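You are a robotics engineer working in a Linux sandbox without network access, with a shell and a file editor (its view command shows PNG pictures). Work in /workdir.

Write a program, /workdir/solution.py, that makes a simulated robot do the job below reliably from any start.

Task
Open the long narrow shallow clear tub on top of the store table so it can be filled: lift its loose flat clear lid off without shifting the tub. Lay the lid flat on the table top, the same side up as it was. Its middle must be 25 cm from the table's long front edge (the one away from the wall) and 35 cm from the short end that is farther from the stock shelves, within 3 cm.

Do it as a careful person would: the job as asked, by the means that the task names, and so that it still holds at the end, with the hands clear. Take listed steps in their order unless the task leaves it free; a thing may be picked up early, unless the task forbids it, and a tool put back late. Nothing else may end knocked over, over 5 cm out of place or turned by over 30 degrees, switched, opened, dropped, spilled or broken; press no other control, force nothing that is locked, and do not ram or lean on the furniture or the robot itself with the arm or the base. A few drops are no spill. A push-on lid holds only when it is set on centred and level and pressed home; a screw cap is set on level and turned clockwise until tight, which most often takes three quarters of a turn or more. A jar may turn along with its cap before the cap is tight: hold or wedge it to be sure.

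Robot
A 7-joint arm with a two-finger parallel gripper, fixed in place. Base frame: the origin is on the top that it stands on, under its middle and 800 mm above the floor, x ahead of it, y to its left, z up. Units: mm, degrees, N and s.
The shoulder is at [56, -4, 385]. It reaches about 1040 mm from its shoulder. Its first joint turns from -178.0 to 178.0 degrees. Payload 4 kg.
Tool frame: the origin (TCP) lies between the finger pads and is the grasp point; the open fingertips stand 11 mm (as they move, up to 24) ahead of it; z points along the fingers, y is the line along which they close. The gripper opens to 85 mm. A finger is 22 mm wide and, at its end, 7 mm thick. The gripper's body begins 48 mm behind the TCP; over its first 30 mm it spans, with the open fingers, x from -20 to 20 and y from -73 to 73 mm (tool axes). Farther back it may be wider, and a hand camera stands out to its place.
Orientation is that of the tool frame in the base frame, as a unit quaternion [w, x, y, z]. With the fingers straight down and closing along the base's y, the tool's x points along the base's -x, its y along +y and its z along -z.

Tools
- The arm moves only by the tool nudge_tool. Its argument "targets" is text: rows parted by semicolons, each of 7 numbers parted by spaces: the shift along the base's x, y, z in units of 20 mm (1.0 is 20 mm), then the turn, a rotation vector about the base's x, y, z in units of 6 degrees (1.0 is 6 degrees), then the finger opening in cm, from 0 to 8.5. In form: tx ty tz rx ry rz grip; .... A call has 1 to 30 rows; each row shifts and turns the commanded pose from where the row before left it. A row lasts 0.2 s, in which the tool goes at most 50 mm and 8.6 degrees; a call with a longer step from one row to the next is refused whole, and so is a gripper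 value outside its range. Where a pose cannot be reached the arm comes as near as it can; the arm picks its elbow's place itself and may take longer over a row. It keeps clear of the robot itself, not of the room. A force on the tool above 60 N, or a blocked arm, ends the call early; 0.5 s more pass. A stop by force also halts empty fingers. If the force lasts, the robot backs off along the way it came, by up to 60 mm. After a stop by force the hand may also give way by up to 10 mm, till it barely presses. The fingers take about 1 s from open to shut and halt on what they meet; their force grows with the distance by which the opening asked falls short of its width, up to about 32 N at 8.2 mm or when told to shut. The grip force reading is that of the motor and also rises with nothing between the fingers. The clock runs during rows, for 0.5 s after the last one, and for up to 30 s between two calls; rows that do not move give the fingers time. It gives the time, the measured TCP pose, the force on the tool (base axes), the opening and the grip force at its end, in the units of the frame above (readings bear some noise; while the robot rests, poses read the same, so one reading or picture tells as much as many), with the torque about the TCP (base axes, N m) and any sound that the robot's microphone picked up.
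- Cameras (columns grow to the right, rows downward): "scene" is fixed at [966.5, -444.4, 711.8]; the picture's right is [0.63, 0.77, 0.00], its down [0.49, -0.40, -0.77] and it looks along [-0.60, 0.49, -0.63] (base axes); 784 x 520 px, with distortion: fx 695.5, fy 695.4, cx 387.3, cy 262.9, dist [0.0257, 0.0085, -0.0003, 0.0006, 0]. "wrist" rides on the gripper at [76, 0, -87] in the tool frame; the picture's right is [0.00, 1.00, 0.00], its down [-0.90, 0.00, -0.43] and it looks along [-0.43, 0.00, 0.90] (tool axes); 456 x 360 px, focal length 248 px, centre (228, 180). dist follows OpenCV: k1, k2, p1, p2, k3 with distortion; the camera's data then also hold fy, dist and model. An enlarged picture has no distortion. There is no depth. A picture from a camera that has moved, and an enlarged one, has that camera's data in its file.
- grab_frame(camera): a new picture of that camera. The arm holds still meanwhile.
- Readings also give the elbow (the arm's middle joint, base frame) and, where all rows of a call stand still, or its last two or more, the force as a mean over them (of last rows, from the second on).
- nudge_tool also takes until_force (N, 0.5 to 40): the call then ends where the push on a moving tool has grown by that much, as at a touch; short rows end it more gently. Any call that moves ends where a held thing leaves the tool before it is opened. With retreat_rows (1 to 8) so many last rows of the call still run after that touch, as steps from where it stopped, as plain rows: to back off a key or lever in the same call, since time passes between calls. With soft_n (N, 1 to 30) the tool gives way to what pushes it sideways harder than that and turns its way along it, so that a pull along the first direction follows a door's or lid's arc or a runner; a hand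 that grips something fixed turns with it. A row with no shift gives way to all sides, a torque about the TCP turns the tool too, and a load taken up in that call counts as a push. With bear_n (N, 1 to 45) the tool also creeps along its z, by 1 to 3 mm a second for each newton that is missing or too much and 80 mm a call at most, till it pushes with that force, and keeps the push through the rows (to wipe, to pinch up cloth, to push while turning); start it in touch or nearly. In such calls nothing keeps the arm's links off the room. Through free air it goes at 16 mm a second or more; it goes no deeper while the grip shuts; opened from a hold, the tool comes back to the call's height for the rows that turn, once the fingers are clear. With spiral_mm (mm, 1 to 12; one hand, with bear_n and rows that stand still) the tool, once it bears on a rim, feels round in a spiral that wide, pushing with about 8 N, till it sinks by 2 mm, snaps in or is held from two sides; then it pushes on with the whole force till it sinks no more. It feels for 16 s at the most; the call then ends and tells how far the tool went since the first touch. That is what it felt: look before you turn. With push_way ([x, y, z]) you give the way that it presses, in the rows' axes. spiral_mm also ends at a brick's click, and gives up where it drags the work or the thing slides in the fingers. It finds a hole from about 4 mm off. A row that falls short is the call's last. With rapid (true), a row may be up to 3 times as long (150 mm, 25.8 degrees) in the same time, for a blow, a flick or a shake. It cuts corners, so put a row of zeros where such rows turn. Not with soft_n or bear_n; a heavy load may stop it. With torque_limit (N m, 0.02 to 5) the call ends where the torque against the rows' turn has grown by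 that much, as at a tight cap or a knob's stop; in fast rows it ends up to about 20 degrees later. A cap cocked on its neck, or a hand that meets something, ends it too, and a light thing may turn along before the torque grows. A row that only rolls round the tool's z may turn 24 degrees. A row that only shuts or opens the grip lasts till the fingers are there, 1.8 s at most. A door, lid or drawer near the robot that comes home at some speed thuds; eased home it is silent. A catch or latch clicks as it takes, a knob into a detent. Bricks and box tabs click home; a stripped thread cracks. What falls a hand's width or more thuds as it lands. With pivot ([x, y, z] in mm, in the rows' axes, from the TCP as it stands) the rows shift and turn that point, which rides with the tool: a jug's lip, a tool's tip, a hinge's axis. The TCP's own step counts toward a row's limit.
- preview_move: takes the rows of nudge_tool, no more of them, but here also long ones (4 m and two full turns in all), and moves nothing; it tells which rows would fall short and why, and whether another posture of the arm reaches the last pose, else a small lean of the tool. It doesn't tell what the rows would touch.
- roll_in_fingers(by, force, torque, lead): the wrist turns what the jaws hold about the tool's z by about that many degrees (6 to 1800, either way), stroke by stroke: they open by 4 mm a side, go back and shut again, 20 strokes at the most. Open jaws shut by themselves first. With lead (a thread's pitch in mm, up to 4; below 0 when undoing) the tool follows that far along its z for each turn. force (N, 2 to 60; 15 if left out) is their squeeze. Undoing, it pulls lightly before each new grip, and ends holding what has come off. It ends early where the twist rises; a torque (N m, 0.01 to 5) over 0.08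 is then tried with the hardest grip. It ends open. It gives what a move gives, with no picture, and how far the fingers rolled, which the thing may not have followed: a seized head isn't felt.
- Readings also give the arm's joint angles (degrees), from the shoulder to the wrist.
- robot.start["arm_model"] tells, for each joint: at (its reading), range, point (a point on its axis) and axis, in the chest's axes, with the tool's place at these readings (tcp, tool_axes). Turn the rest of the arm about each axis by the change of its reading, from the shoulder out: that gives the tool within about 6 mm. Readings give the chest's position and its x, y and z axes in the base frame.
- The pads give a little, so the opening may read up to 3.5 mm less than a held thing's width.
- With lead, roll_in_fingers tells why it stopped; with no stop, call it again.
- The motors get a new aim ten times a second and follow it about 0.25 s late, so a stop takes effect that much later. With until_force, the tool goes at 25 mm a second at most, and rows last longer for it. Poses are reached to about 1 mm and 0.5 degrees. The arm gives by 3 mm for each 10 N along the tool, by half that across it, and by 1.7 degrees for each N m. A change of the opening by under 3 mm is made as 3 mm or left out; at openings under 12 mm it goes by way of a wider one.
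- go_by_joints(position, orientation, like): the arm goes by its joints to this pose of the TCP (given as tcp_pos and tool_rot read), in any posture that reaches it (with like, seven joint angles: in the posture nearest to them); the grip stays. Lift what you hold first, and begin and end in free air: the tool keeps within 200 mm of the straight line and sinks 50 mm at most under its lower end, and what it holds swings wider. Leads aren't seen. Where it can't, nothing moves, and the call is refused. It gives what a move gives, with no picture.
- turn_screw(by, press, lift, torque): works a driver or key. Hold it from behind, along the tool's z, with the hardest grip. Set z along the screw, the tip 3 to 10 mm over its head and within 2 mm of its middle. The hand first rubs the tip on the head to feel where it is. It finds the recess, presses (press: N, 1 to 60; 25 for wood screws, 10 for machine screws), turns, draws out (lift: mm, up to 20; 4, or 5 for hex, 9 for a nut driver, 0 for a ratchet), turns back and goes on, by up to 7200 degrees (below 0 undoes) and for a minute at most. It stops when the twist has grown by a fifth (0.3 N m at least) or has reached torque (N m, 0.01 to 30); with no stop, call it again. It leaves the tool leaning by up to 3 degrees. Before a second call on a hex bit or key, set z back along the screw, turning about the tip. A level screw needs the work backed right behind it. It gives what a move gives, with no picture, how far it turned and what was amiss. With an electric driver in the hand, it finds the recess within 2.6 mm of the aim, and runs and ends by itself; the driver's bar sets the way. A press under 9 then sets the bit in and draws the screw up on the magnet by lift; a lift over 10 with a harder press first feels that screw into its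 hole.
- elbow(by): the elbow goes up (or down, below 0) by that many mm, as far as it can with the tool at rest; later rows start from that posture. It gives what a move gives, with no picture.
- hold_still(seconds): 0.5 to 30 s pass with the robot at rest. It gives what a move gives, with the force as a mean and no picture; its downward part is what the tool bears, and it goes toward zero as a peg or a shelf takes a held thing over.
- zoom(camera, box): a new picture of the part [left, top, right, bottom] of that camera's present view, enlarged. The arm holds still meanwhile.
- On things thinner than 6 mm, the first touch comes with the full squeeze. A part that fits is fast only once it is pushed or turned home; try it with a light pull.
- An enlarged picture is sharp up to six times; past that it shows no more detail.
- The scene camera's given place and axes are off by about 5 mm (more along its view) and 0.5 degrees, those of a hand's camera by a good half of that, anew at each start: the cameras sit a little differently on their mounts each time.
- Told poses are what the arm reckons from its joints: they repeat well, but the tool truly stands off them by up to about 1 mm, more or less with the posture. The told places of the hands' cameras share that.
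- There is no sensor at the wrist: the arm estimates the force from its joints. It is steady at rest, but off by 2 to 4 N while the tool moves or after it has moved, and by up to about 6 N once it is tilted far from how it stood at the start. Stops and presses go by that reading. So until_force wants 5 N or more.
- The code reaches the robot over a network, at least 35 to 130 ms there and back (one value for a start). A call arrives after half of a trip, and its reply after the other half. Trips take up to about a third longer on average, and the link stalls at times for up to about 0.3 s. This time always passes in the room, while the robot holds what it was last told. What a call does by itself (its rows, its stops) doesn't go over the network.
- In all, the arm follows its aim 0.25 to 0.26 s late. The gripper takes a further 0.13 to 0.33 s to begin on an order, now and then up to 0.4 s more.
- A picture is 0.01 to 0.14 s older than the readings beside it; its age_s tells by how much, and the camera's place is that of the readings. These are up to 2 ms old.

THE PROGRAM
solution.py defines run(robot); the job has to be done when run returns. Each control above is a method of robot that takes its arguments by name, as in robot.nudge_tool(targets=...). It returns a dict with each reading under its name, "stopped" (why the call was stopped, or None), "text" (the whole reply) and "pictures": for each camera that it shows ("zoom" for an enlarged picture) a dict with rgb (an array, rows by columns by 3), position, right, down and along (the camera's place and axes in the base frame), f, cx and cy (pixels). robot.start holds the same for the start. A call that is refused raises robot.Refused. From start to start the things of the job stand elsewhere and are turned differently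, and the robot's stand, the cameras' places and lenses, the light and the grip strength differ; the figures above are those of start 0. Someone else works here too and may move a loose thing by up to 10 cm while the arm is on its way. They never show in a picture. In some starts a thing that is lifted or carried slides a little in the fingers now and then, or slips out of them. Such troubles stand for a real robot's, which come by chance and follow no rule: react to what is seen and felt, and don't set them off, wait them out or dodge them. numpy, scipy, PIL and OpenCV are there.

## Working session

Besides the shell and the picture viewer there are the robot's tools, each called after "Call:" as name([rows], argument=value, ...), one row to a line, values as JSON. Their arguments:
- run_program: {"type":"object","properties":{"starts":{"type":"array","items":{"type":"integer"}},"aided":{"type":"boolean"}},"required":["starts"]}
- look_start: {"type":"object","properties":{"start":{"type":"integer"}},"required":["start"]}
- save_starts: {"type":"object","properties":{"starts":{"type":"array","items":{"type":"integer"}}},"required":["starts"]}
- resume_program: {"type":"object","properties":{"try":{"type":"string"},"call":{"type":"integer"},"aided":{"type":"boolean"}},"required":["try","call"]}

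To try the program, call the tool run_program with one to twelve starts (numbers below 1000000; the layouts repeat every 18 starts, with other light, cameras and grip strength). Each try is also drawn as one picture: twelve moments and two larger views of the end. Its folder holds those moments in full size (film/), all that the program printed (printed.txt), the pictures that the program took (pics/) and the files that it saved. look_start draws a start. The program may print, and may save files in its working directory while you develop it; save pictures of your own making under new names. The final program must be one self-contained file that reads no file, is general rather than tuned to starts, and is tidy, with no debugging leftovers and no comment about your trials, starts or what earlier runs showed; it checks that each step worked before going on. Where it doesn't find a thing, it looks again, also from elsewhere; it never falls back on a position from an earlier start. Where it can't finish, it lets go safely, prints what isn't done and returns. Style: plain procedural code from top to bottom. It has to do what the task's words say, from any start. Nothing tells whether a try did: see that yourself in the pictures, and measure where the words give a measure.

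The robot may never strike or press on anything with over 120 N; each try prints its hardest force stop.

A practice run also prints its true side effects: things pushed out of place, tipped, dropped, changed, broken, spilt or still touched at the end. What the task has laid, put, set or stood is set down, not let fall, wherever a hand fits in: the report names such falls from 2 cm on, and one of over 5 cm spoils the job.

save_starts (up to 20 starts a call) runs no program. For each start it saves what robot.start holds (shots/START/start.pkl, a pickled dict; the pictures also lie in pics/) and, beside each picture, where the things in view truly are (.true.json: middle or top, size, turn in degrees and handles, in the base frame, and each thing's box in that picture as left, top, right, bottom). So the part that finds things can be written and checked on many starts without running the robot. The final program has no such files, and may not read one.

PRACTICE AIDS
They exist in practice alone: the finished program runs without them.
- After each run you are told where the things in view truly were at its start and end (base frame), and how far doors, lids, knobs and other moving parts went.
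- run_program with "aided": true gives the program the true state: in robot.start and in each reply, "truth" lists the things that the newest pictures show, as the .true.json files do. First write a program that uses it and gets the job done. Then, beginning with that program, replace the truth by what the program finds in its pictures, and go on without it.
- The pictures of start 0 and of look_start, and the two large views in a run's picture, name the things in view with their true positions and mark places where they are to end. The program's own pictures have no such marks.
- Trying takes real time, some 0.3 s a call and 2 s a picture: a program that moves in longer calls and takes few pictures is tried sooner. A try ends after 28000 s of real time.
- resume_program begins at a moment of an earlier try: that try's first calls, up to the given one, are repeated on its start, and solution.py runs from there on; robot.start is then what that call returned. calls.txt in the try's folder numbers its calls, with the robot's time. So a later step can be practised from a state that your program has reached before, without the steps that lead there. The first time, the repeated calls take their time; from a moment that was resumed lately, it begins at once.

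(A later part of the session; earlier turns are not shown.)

View /tmp/scene0.png

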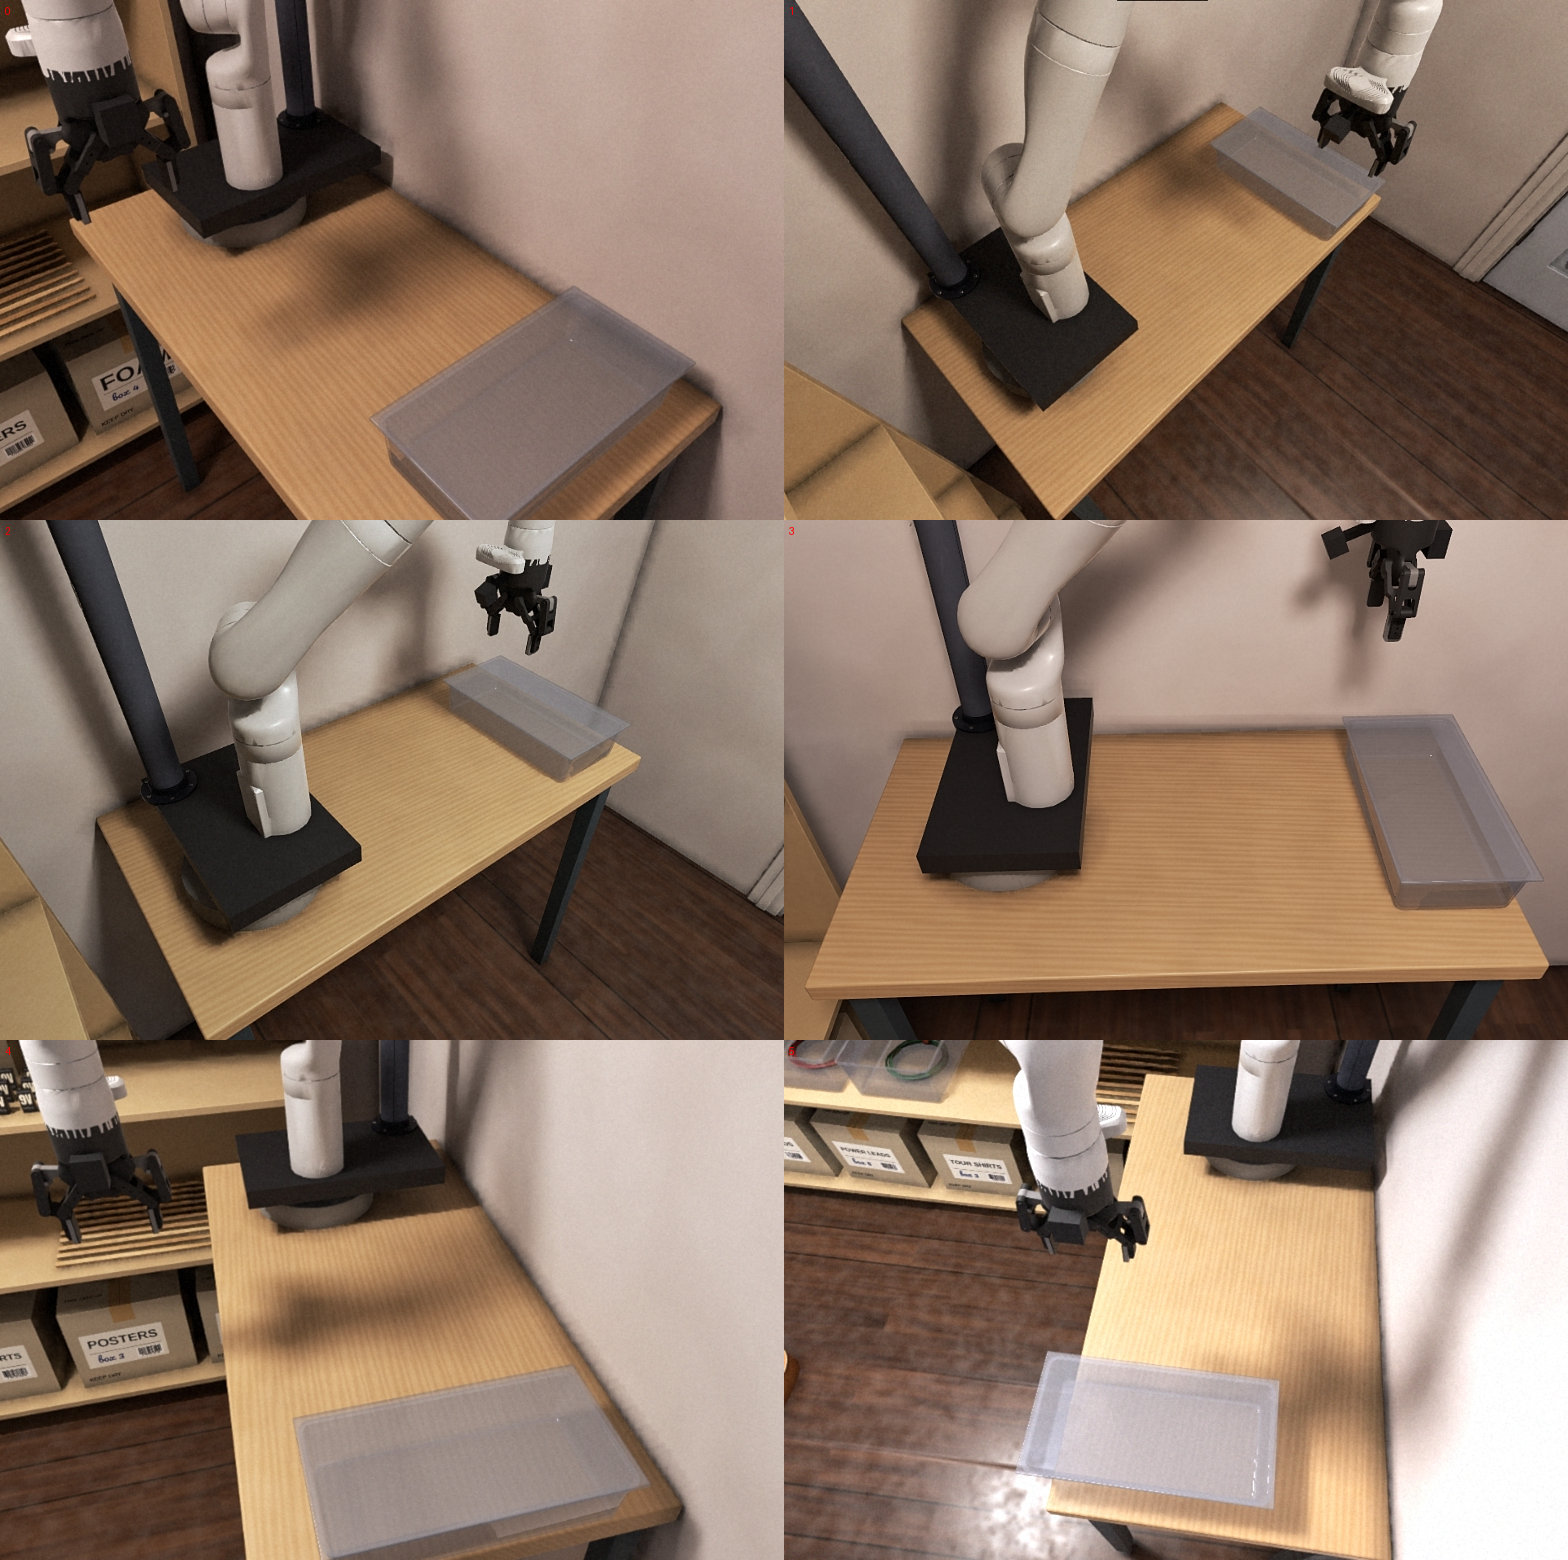

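View /tmp/scene1.png

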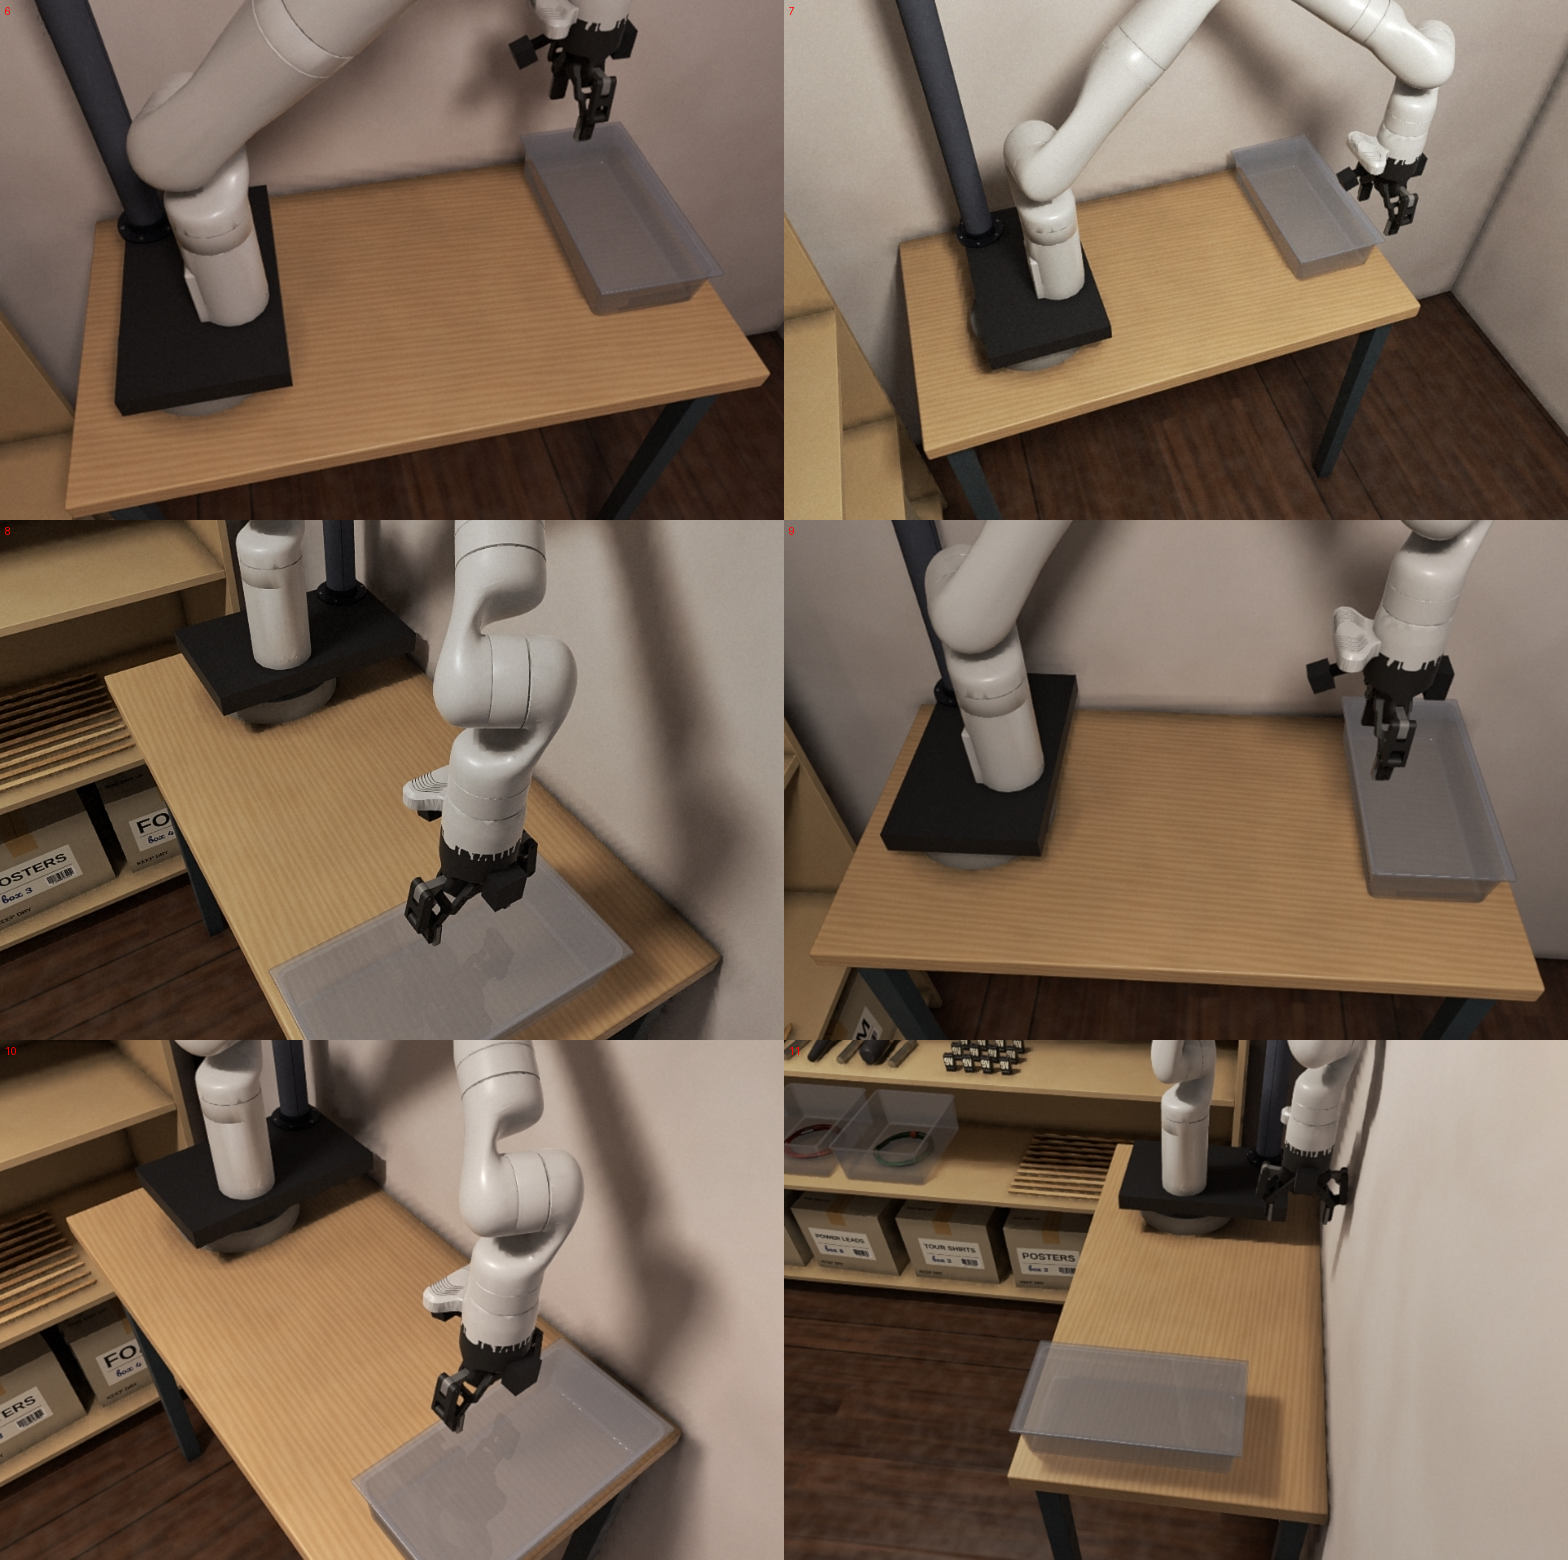

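View /tmp/scene2.png

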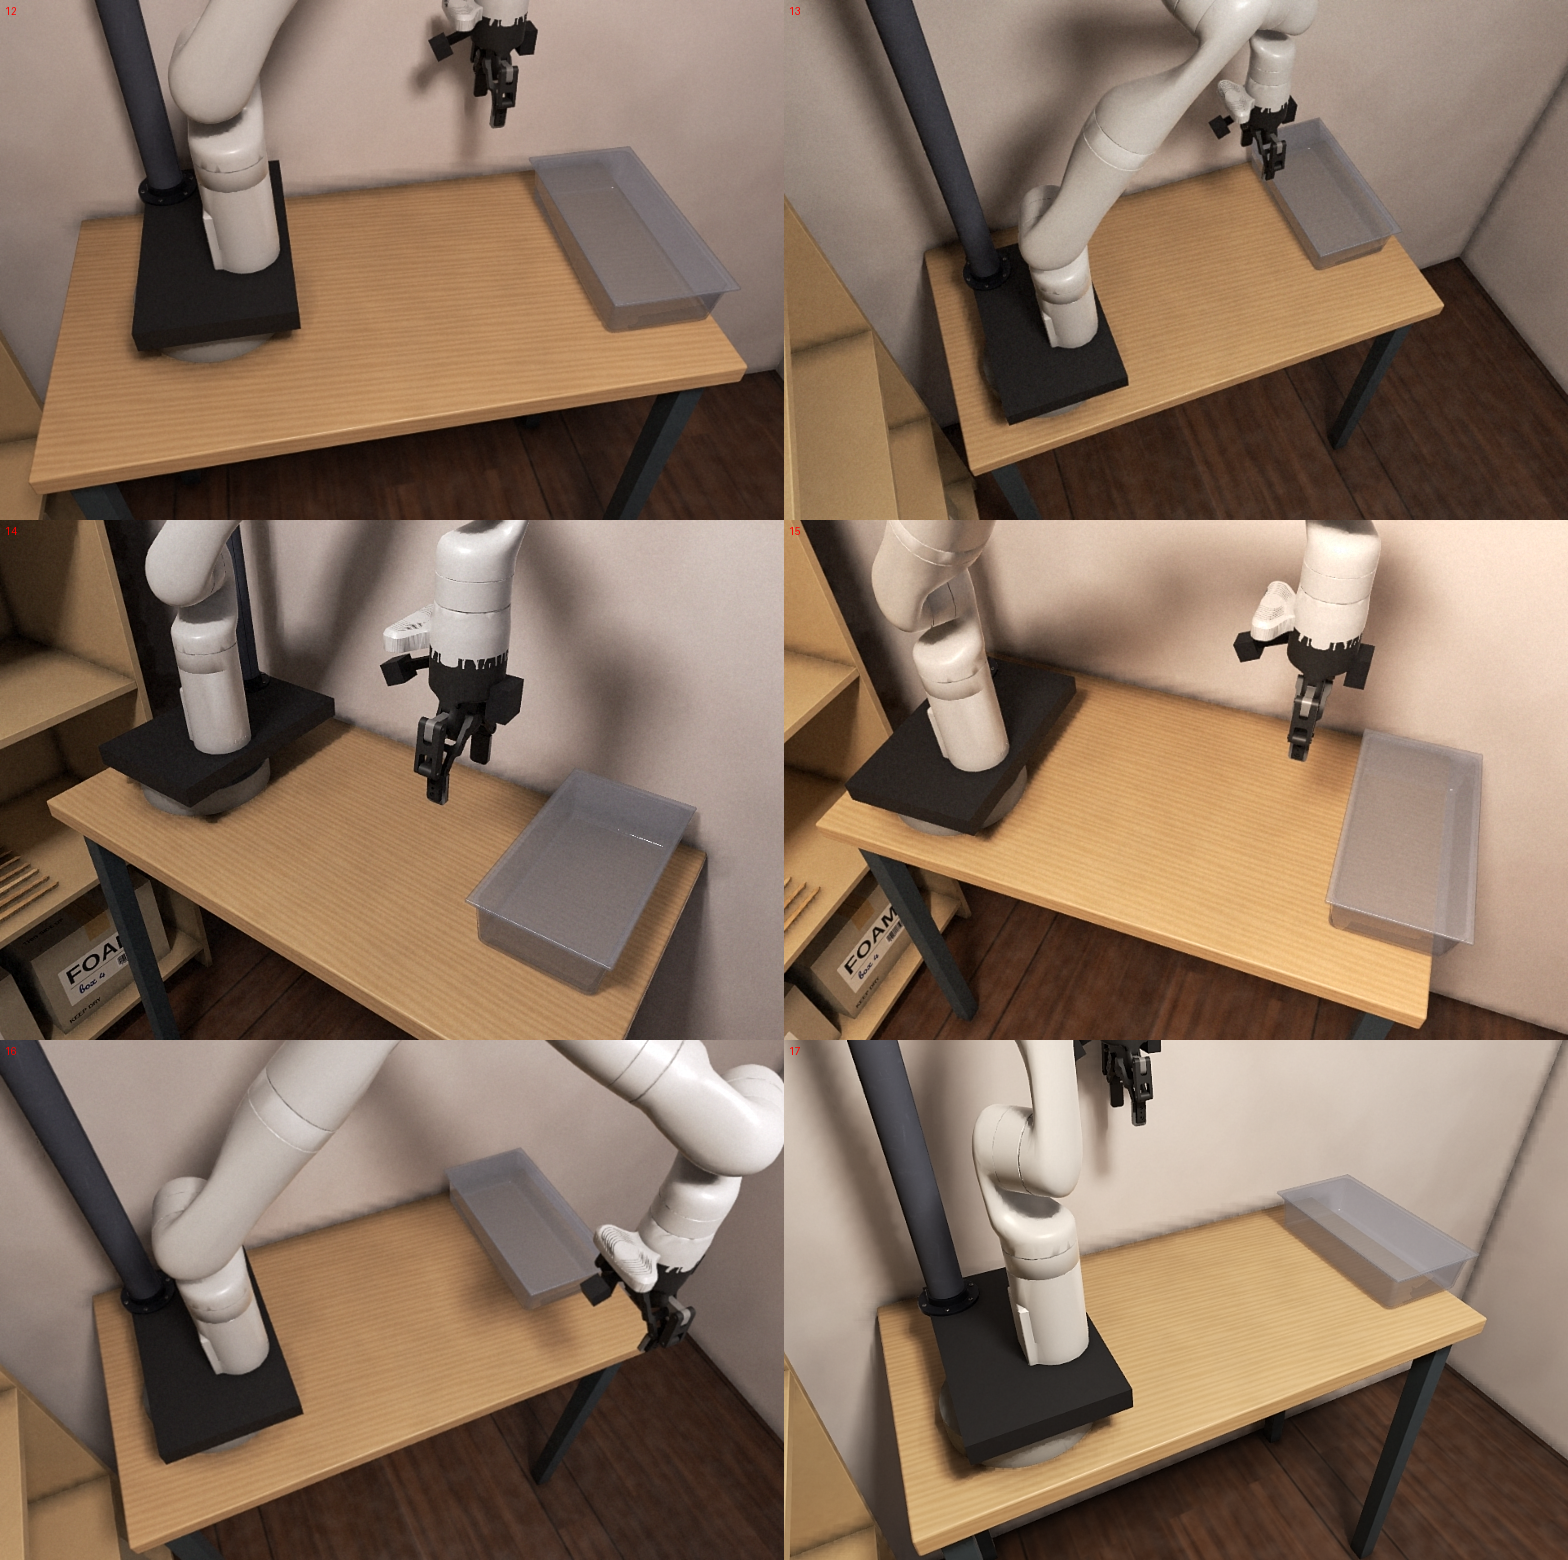

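View /tmp/wrist.png

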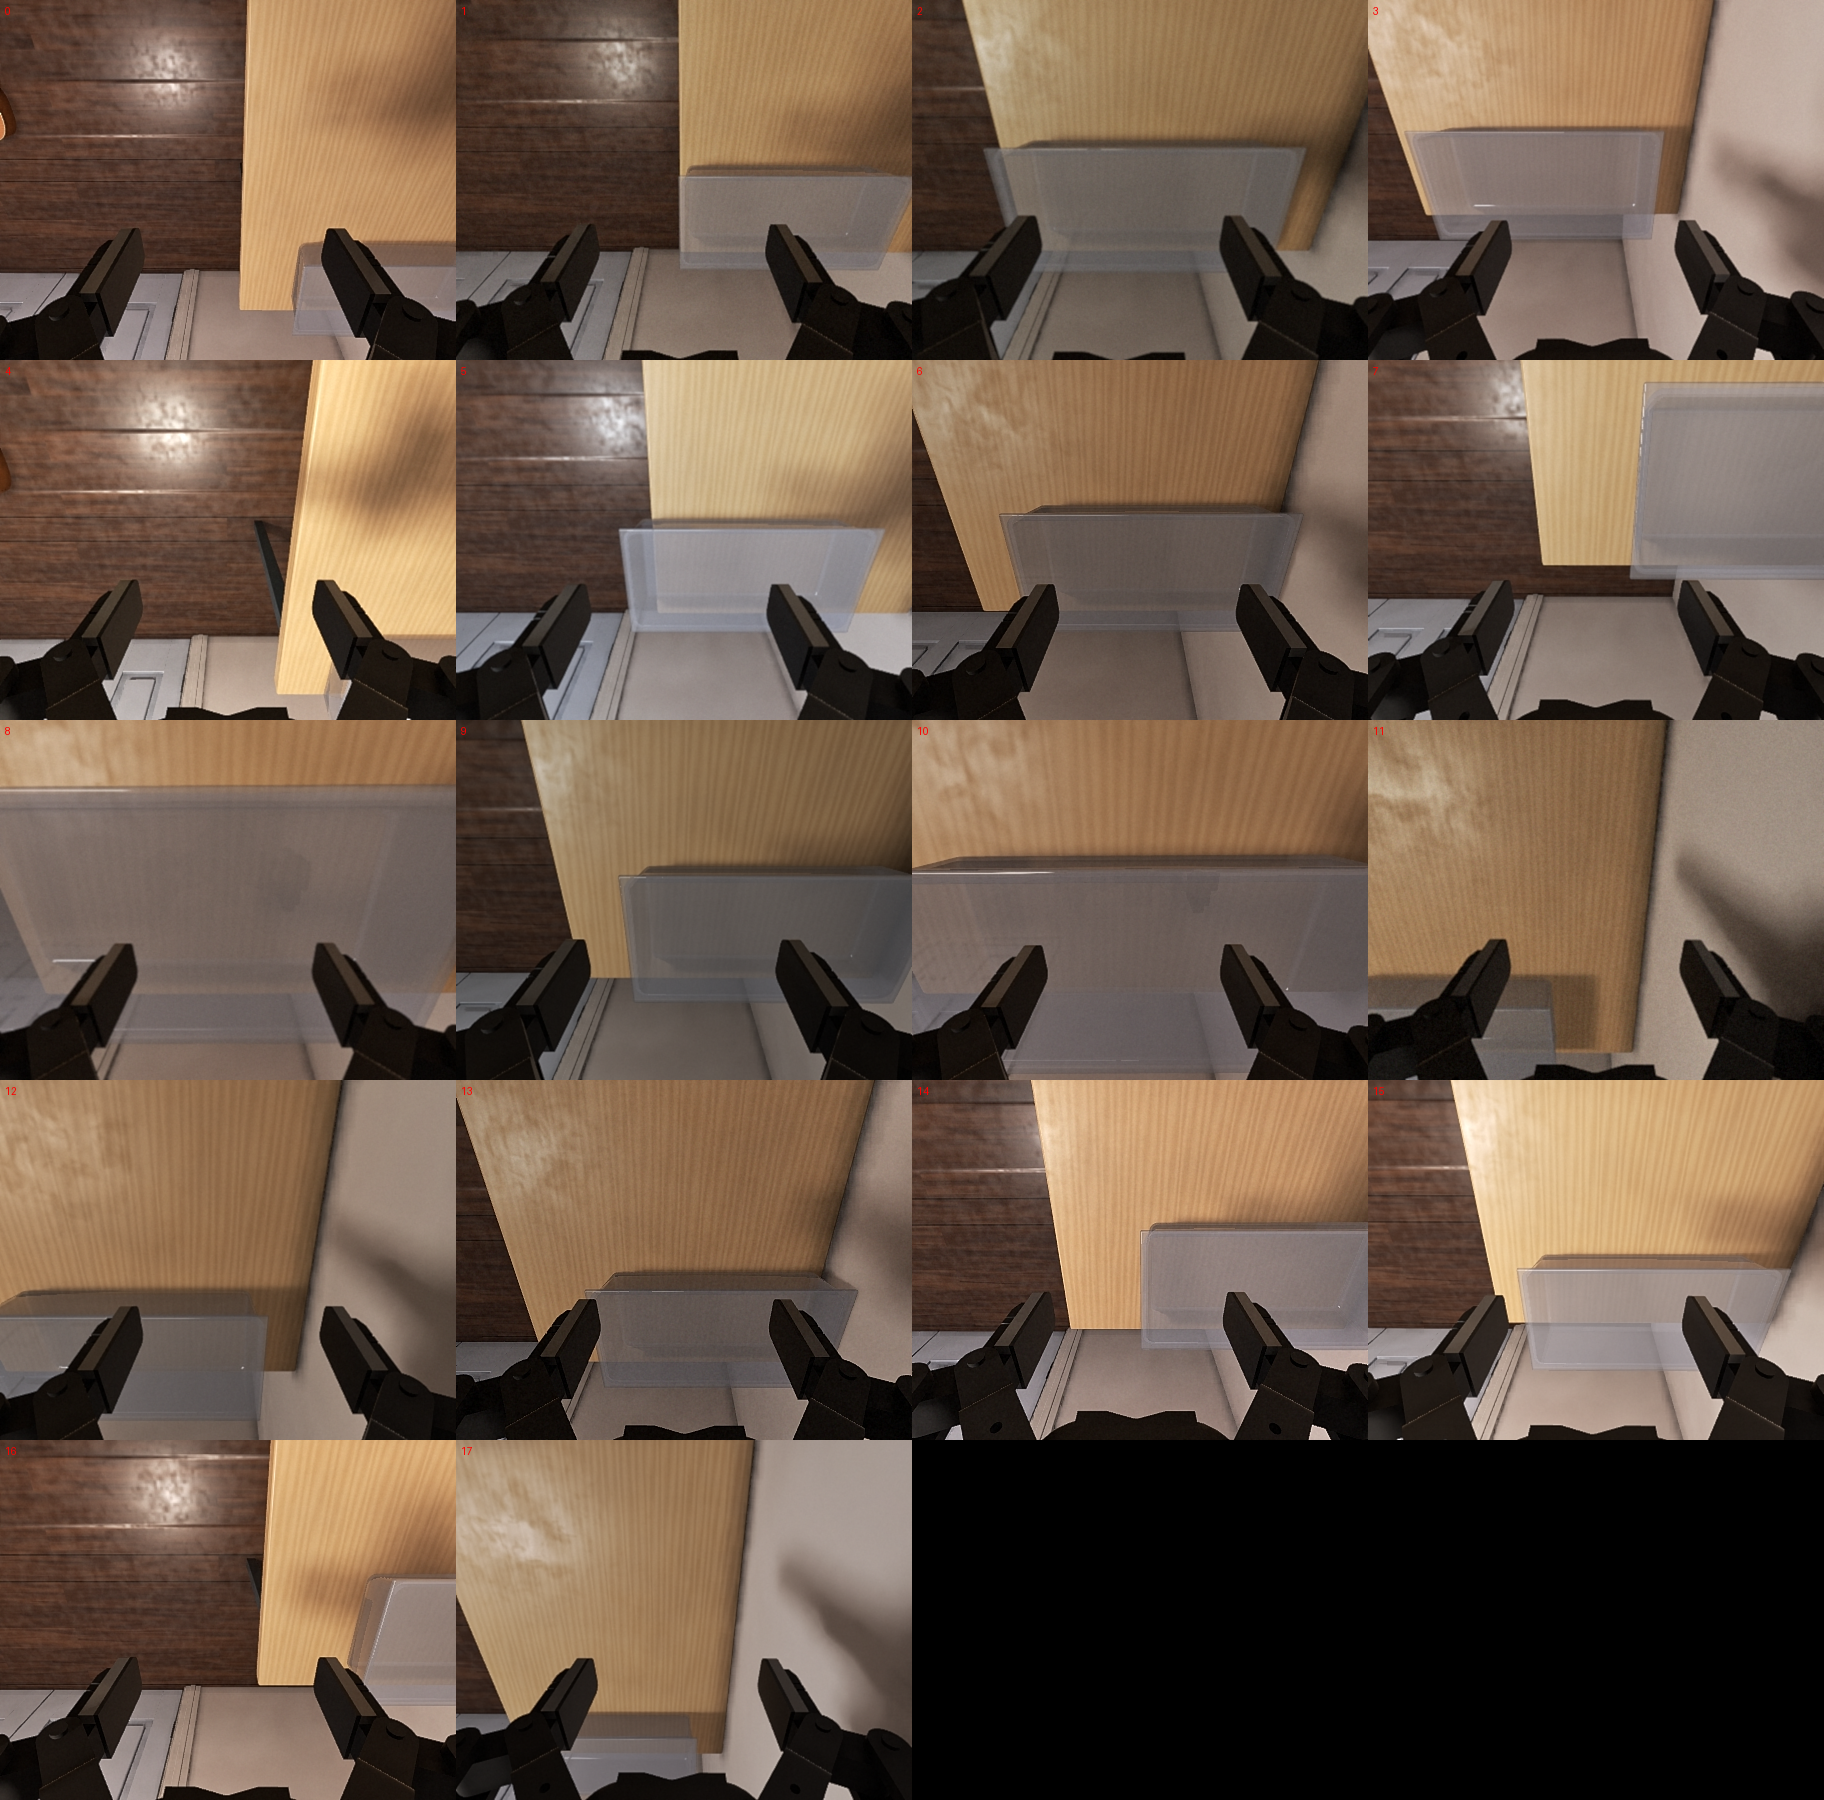

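```bash
mkdir -p /workdir/dev; cd /workdir/dev; cat > lib0.py <<'E'
import numpy as np, cv2, pickle
from scipy.spatial.transform import Rotation as Rot
np.set_printoptions(precision=1,suppress=True,linewidth=160)
S={}
def pose(r=None):
    r=r or S['r']
    q=r['tool_rot']
    return np.array(r['tcp_pos'],float), Rot.from_quat([q[1],q[2],q[3],q[0]]).as_matrix()
def show(tag,r=None):
    r=r or S['r']
    p,R=pose(r)
    print(tag,'t',r['clock'],'p',p,'z',np.round(R[:,2]*100),'F',r['contact_force'],'T',r['torque'],'w',r['gripper_width'],'g',r['grasp_force'],'J',r['joint angles'],'el',r['elbow'],'stop',r['stopped'])
    for t in r.get('truth',[]) or []:
        if t['name']!='store table': print('     ',t['name'],t['centre'],t['yaw'],t['tilt'])
def rows(dp,dr,grip,n):
    v=np.r_[np.asarray(dp)/20/n,np.asarray(dr)/6/n]
    return ';'.join([' '.join('%.4f'%x for x in v)+' %.2f'%(grip/10)]*n)
def move(robot,p,R=None,grip=None,step=30,turn=6,**kw):
    p0,R0=pose()
    if R is None: R=R0
    if grip is not None: S['grip']=grip
    dp=np.asarray(p,float)-p0; dr=Rot.from_matrix(R@R0.T).as_rotvec(degrees=True)
    n=int(max(1,np.ceil(np.linalg.norm(dp)/step),np.ceil(np.linalg.norm(dr)/turn)))
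    k=int(np.ceil(n/30)); m=int(np.ceil(n/k))
    for i in range(k):
        S['r']=robot.nudge_tool(targets=rows(dp/k,dr/k,S['grip'],m),**kw)
        if S['r']['stopped']: break
    return S['r']
def down(yaw=0,pitch=0):
    return Rot.from_euler('z',yaw,degrees=True).as_matrix()@Rot.from_euler('y',-pitch,degrees=True).as_matrix()@np.diag([-1.,1,-1])
def level(a,up=-1):
    z=np.array([np.cos(np.radians(a)),np.sin(np.radians(a)),0]); y=np.array([0,0,up*1.])
    return np.c_[np.cross(y,z),y,z]
def quat(R):
    q=Rot.from_matrix(R).as_quat(); return [float(q[3]),float(q[0]),float(q[1]),float(q[2])]
def begin(robot):
    S['r']=robot.start; S['grip']=85
E
cat > e1.py <<'E'
def run(robot):
    begin(robot)
    print(robot.start.keys(), robot.start.get('truth'))
    r=move(robot,[500,0,420],down(0,-10)); show('a'); print(r['text']); print(r.keys(), r['pictures'].keys())
    r=robot.grab_frame(camera='wrist'); print(r['text'], r.keys())
    r=robot.zoom(camera='wrist',box=[114,90,342,270]); print(r['text'], {k:(v if k!='rgb' else v.shape) for k,v in r['pictures']['zoom'].items()})
    r=move(robot,[560,-150,150],down(0,0)); show('b')
    r=robot.zoom(camera='wrist',box=[168,120,288,240])
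    r=move(robot,[520,-200,160],down(0,0)); show('b')
    r=robot.go_by_joints(position=[500,-220,150],orientation=quat(level(50))); S['r']=r; show('c'); print(r['text'])
    r=move(robot,[530,-185,78],level(50),grip=30); show('d')
    r=robot.zoom(camera='wrist',box=[168,120,288,240])
    r=robot.zoom(camera='scene',box=[400,400,600,520])
    robot.grab_frame(camera='scene')
E
cat lib0.py e1.py > ../solution.py
```

```text
(no output)
```

Call:
run_program(starts=[0], aided=true)

```text
start 0: the program ran to its end; ended at 20 s after 11 calls; force stops 0; side effects: none; picture: runs/002_start0/film.png
truly, at the start (base frame, mm): tub lid middle [650.0, 26.0, 78.0], turned 180.0 degrees; store table top [300.0, -52.0, 0.0], turned 0.0 degrees
truly, at the end (base frame, mm): tub lid middle [650.0, 26.0, 78.0], turned 180.0 degrees; store table top [300.0, -52.0, 0.0], turned 0.0 degrees; clear tub middle [650.0, 26.0, 38.0], turned 180.0 degrees
1
tcp_pos: [500.7, 0.5, 419.7]
tool_rot: [-0.087, -0.001, 0.996, -0.001]
contact_force: [-1.2, -1.3, -0.5]
torque: [0.14, -0.34, 0.06]
gripper_width: 85.2
grasp_force: 0.0
joint angles: [7.6, 25.7, 12.7, 71.8, -4.6, 93.0, -175.4]
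elbow: [242.9, 19.1, 763.0]
joints allow a turn about the tool's z of: [0.0, -360.0]
chest position: [0.0, 0.1, 384.9]
chest axes: [[1.0, 0.0001, 0.0], [-0.0001, 1.0, 0.0], [0.0, 0.0, 1.0]]
dict_keys(['stopped', 'text', 'clock', 'tcp_pos', 'tool_rot', 'contact_force', 'torque', 'gripper_width', 'grasp_force', 'joint angles', 'elbow', "joints allow a turn about the tool's z of", 'chest position', 'chest axes', 'truth', 'pictures']) dict_keys([])
taken dict_keys(['stopped', 'text', 'taken', 'truth', 'pictures'])
2.00 times; it has an f, cx and cy of its own {'position': array([440.3,   0.8, 518.6]), 'right': array([-0.,  1.,  0.]), 'down': array([ 1. , -0. ,  0.3]), 'along': array([ 0.3,  0. , -1. ]), 'f': 495.2, 'cx': 228.0, 'cy': 180.0, 'age_s': 0.019, 'rgb': (360, 456, 3)}
b t 6.2 p [ 560.1 -150.9  149.7] z [  -0.    0. -100.] F [-1.9, -1.1, -2.0] T [0.17, -0.5, 0.05] w 85.2 g 0.1 J [-10.3, 45.6, 11.2, 89.4, -11.2, 46.4, -154.0] el [356.3, -59.1, 678.0] stop None
      tub lid [650.0, 26.0, 78.0] 180.0 0
      clear tub [650.0, 26.0, 38.0] 180.0 0
b t 7.5 p [ 519.6 -199.7  160.7] z [   1.    0. -100.] F [-2.0, 0.9, -1.1] T [-0.12, -0.35, 0.08] w 85.2 g 0.1 J [-16.7, 42.1, 11.2, 94.6, -11.2, 43.9, -146.8] el [330.0, -87.0, 695.9] stop None
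      tub lid [650.0, 26.0, 78.0] 180.0 0
      clear tub [650.0, 26.0, 38.0] 180.0 0
c t 17.5 p [ 499.9 -219.8  150.2] z [64. 77. -0.] F [-1.0, -2.4, -1.7] T [0.02, -0.56, 0.19] w 85.2 g 0.1 J [-92.2, 100.7, -59.2, 78.5, -11.7, 64.4, 35.7] el [35.1, -414.0, 312.1] stop None
      tub lid [650.0, 26.0, 78.0] 180.0 0
      clear tub [650.0, 26.0, 38.0] 180.0 0
clock: 17.5
tcp_pos: [499.9, -219.8, 150.2]
tool_rot: [-0.665, 0.665, -0.242, 0.239]
contact_force: [-1.0, -2.4, -1.7]
torque: [0.02, -0.56, 0.19]
gripper_width: 85.2
grasp_force: 0.1
joint angles: [-92.2, 100.7, -59.2, 78.5, -11.7, 64.4, 35.7]
elbow: [35.1, -414.0, 312.1]
chest position: [0.0, 0.1, 384.9]
chest axes: [[1.0, 0.0, 0.0], [0.0, 1.0, 0.0], [0.0, 0.0, 1.0]]
d t 19.2 p [ 530.1 -185.    77.7] z [64. 76.  0.] F [-2.0, -1.4, -2.4] T [0.24, -0.53, 0.01] w 30.0 g 0.0 J [-87.3, 108.9, -57.7, 73.4, -10.7, 61.6, 41.2] el [71.1, -400.0, 253.0] stop None
      tub lid [650.0, 26.0, 78.0] 180.0 0
      clear tub [650.0, 26.0, 38.0] 180.0 0
```

```bash
cd /workdir/runs/002_start0; ls -R . | head -60; cat calls.txt | cut -c1-200; head -c 1500 printed.txt
```

```text
.:
calls.txt
film
film.png
pics
printed.txt
solution.py

./film:
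00_0s.png
01_0s.png
02_6s.png
03_6s.png
04_6s.png
05_18s.png
06_18s.png
07_20s.png
08_20s.png
09_20s.png
10_20s.png
11_20s.png

./pics:
000_scene.json
000_scene.png
000_wrist.json
000_wrist.png
002_wrist.json
002_wrist.png
003_zoom.json
003_zoom.png
006_zoom.json
006_zoom.png
011_zoom.json
011_zoom.png
012_zoom.json
012_zoom.png
013_scene.json
013_scene.png
1 3.1 s nudge_tool
2 3.2 s grab_frame
3 3.4 s zoom
4 6.2 s nudge_tool
5 6.3 s zoom
6 7.5 s nudge_tool
7 17.5 s go_by_joints
8 19.2 s nudge_tool
9 19.4 s zoom
10 19.5 s zoom
11 19.6 s grab_frame
dict_keys(['stopped', 'text', 'clock', 'tcp_pos', 'tool_rot', 'contact_force', 'torque', 'gripper_width', 'grasp_force', 'joint angles', 'elbow', 'chest position', 'chest axes', 'truth', 'pictures', 'arm_model']) [{'name': 'tub lid', 'centre': [650.0, 26.0, 78.0], 'size': [185.0, 355.0, 6.0], 'yaw': 180.0, 'tilt': 0, 'foot_top_z': [75.0, 81.0]}, {'name': 'store table', 'top': [300.0, -52.0, 0.0], 'size': [800.0, 340.0], 'yaw': 0.0}]
a t 3.1 p [500.7   0.5 419.7] z [-17.  -0. -98.] F [-1.2, -1.3, -0.5] T [0.14, -0.34, 0.06] w 85.2 g 0.0 J [7.6, 25.7, 12.7, 71.8, -4.6, 93.0, -175.4] el [242.9, 19.1, 763.0] stop None
      tub lid [650.0, 26.0, 78.0] 180.0 0
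      clear tub [650.0, 26.0, 38.0] 180.0 0
clock: 3.1
tcp_pos: [500.7, 0.5, 419.7]
tool_rot: [-0.087, -0.001, 0.996, -0.001]
contact_force: [-1.2, -1.3, -0.5]
torque: [0.14, -0.34, 0.06]
gripper_width: 85.2
grasp_force: 0.0
joint angles: [7.6, 25.7, 12.7, 71.8, -4.6, 93.0, -175.4]
elbow: [242.9, 19.1, 763.0]
joints allow a turn about the tool's z of: [0.0, -360.0]
chest position: [0.0, 0.1, 384.9]
chest axes: [[1.0, 0.0001, 0.0], [-0.0001, 1.0, 0.0], [0.0, 0.0, 1.0]]
dict_keys(['stopped', 'text', 'clock', 'tcp_pos', 'tool_rot', 'contact_force', 'torque', 'gripper_width', 'grasp_force', 'joint angles', 'elbow', "joints allow a turn about the tool's z of", 'chest position', 'chest axes', 'truth', 'pictures']) dict_keys([])
taken dict_keys(['stopped', 'text', 'taken', 'truth', 'pictures'])
2.00 times; it has an f, cx and cy of
```

View /workdir/runs/002_start0/film.png

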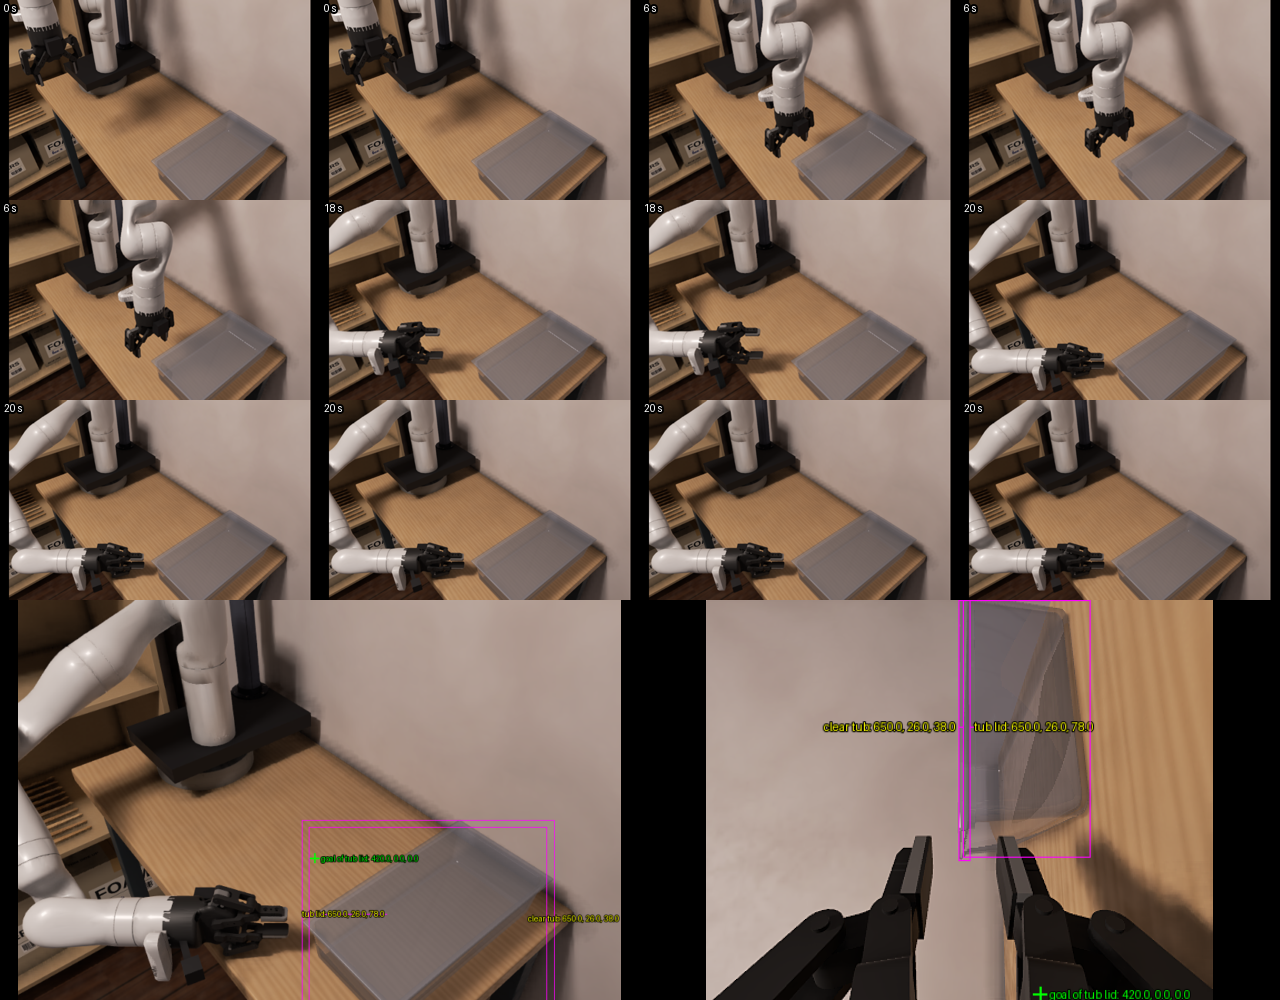

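```bash
cd /workdir; cat > dev/mont.py <<'E'
import sys
from PIL import Image, ImageDraw
out=sys.argv[1]; cols=int(sys.argv[2]); sc=float(sys.argv[3]); fs=sys.argv[4:]
ims=[Image.open(f).convert('RGB') for f in fs]
ims=[i.resize((int(i.width*sc),int(i.height*sc)),Image.LANCZOS) for i in ims]
w=max(i.width for i in ims); h=max(i.height for i in ims)
W=Image.new('RGB',(w*cols,h*((len(ims)+cols-1)//cols)))
for k,(i,f) in enumerate(zip(ims,fs)):
    ImageDraw.Draw(i).text((3,3),'/'.join(f.split('/')[-3:]),fill='red')
    W.paste(i,((k%cols)*w,(k//cols)*h))
W.save(out)
E
P=runs/002_start0/pics; python3 dev/mont.py /tmp/m.png 2 1.5 $P/002_wrist.png $P/003_zoom.png $P/006_zoom.png $P/011_zoom.png $P/012_zoom.png; cat $P/011_zoom.json
```

```text
{"position": [532.0, -300.7, 78.2], "right": [0.0047, -0.0014, -1.0], "down": [-0.9672, 0.2538, -0.0049], "along": [0.2538, 0.9672, -0.0002], "f": 742.8, "cx": 228.0, "cy": 180.0, "age_s": 0.023}
```

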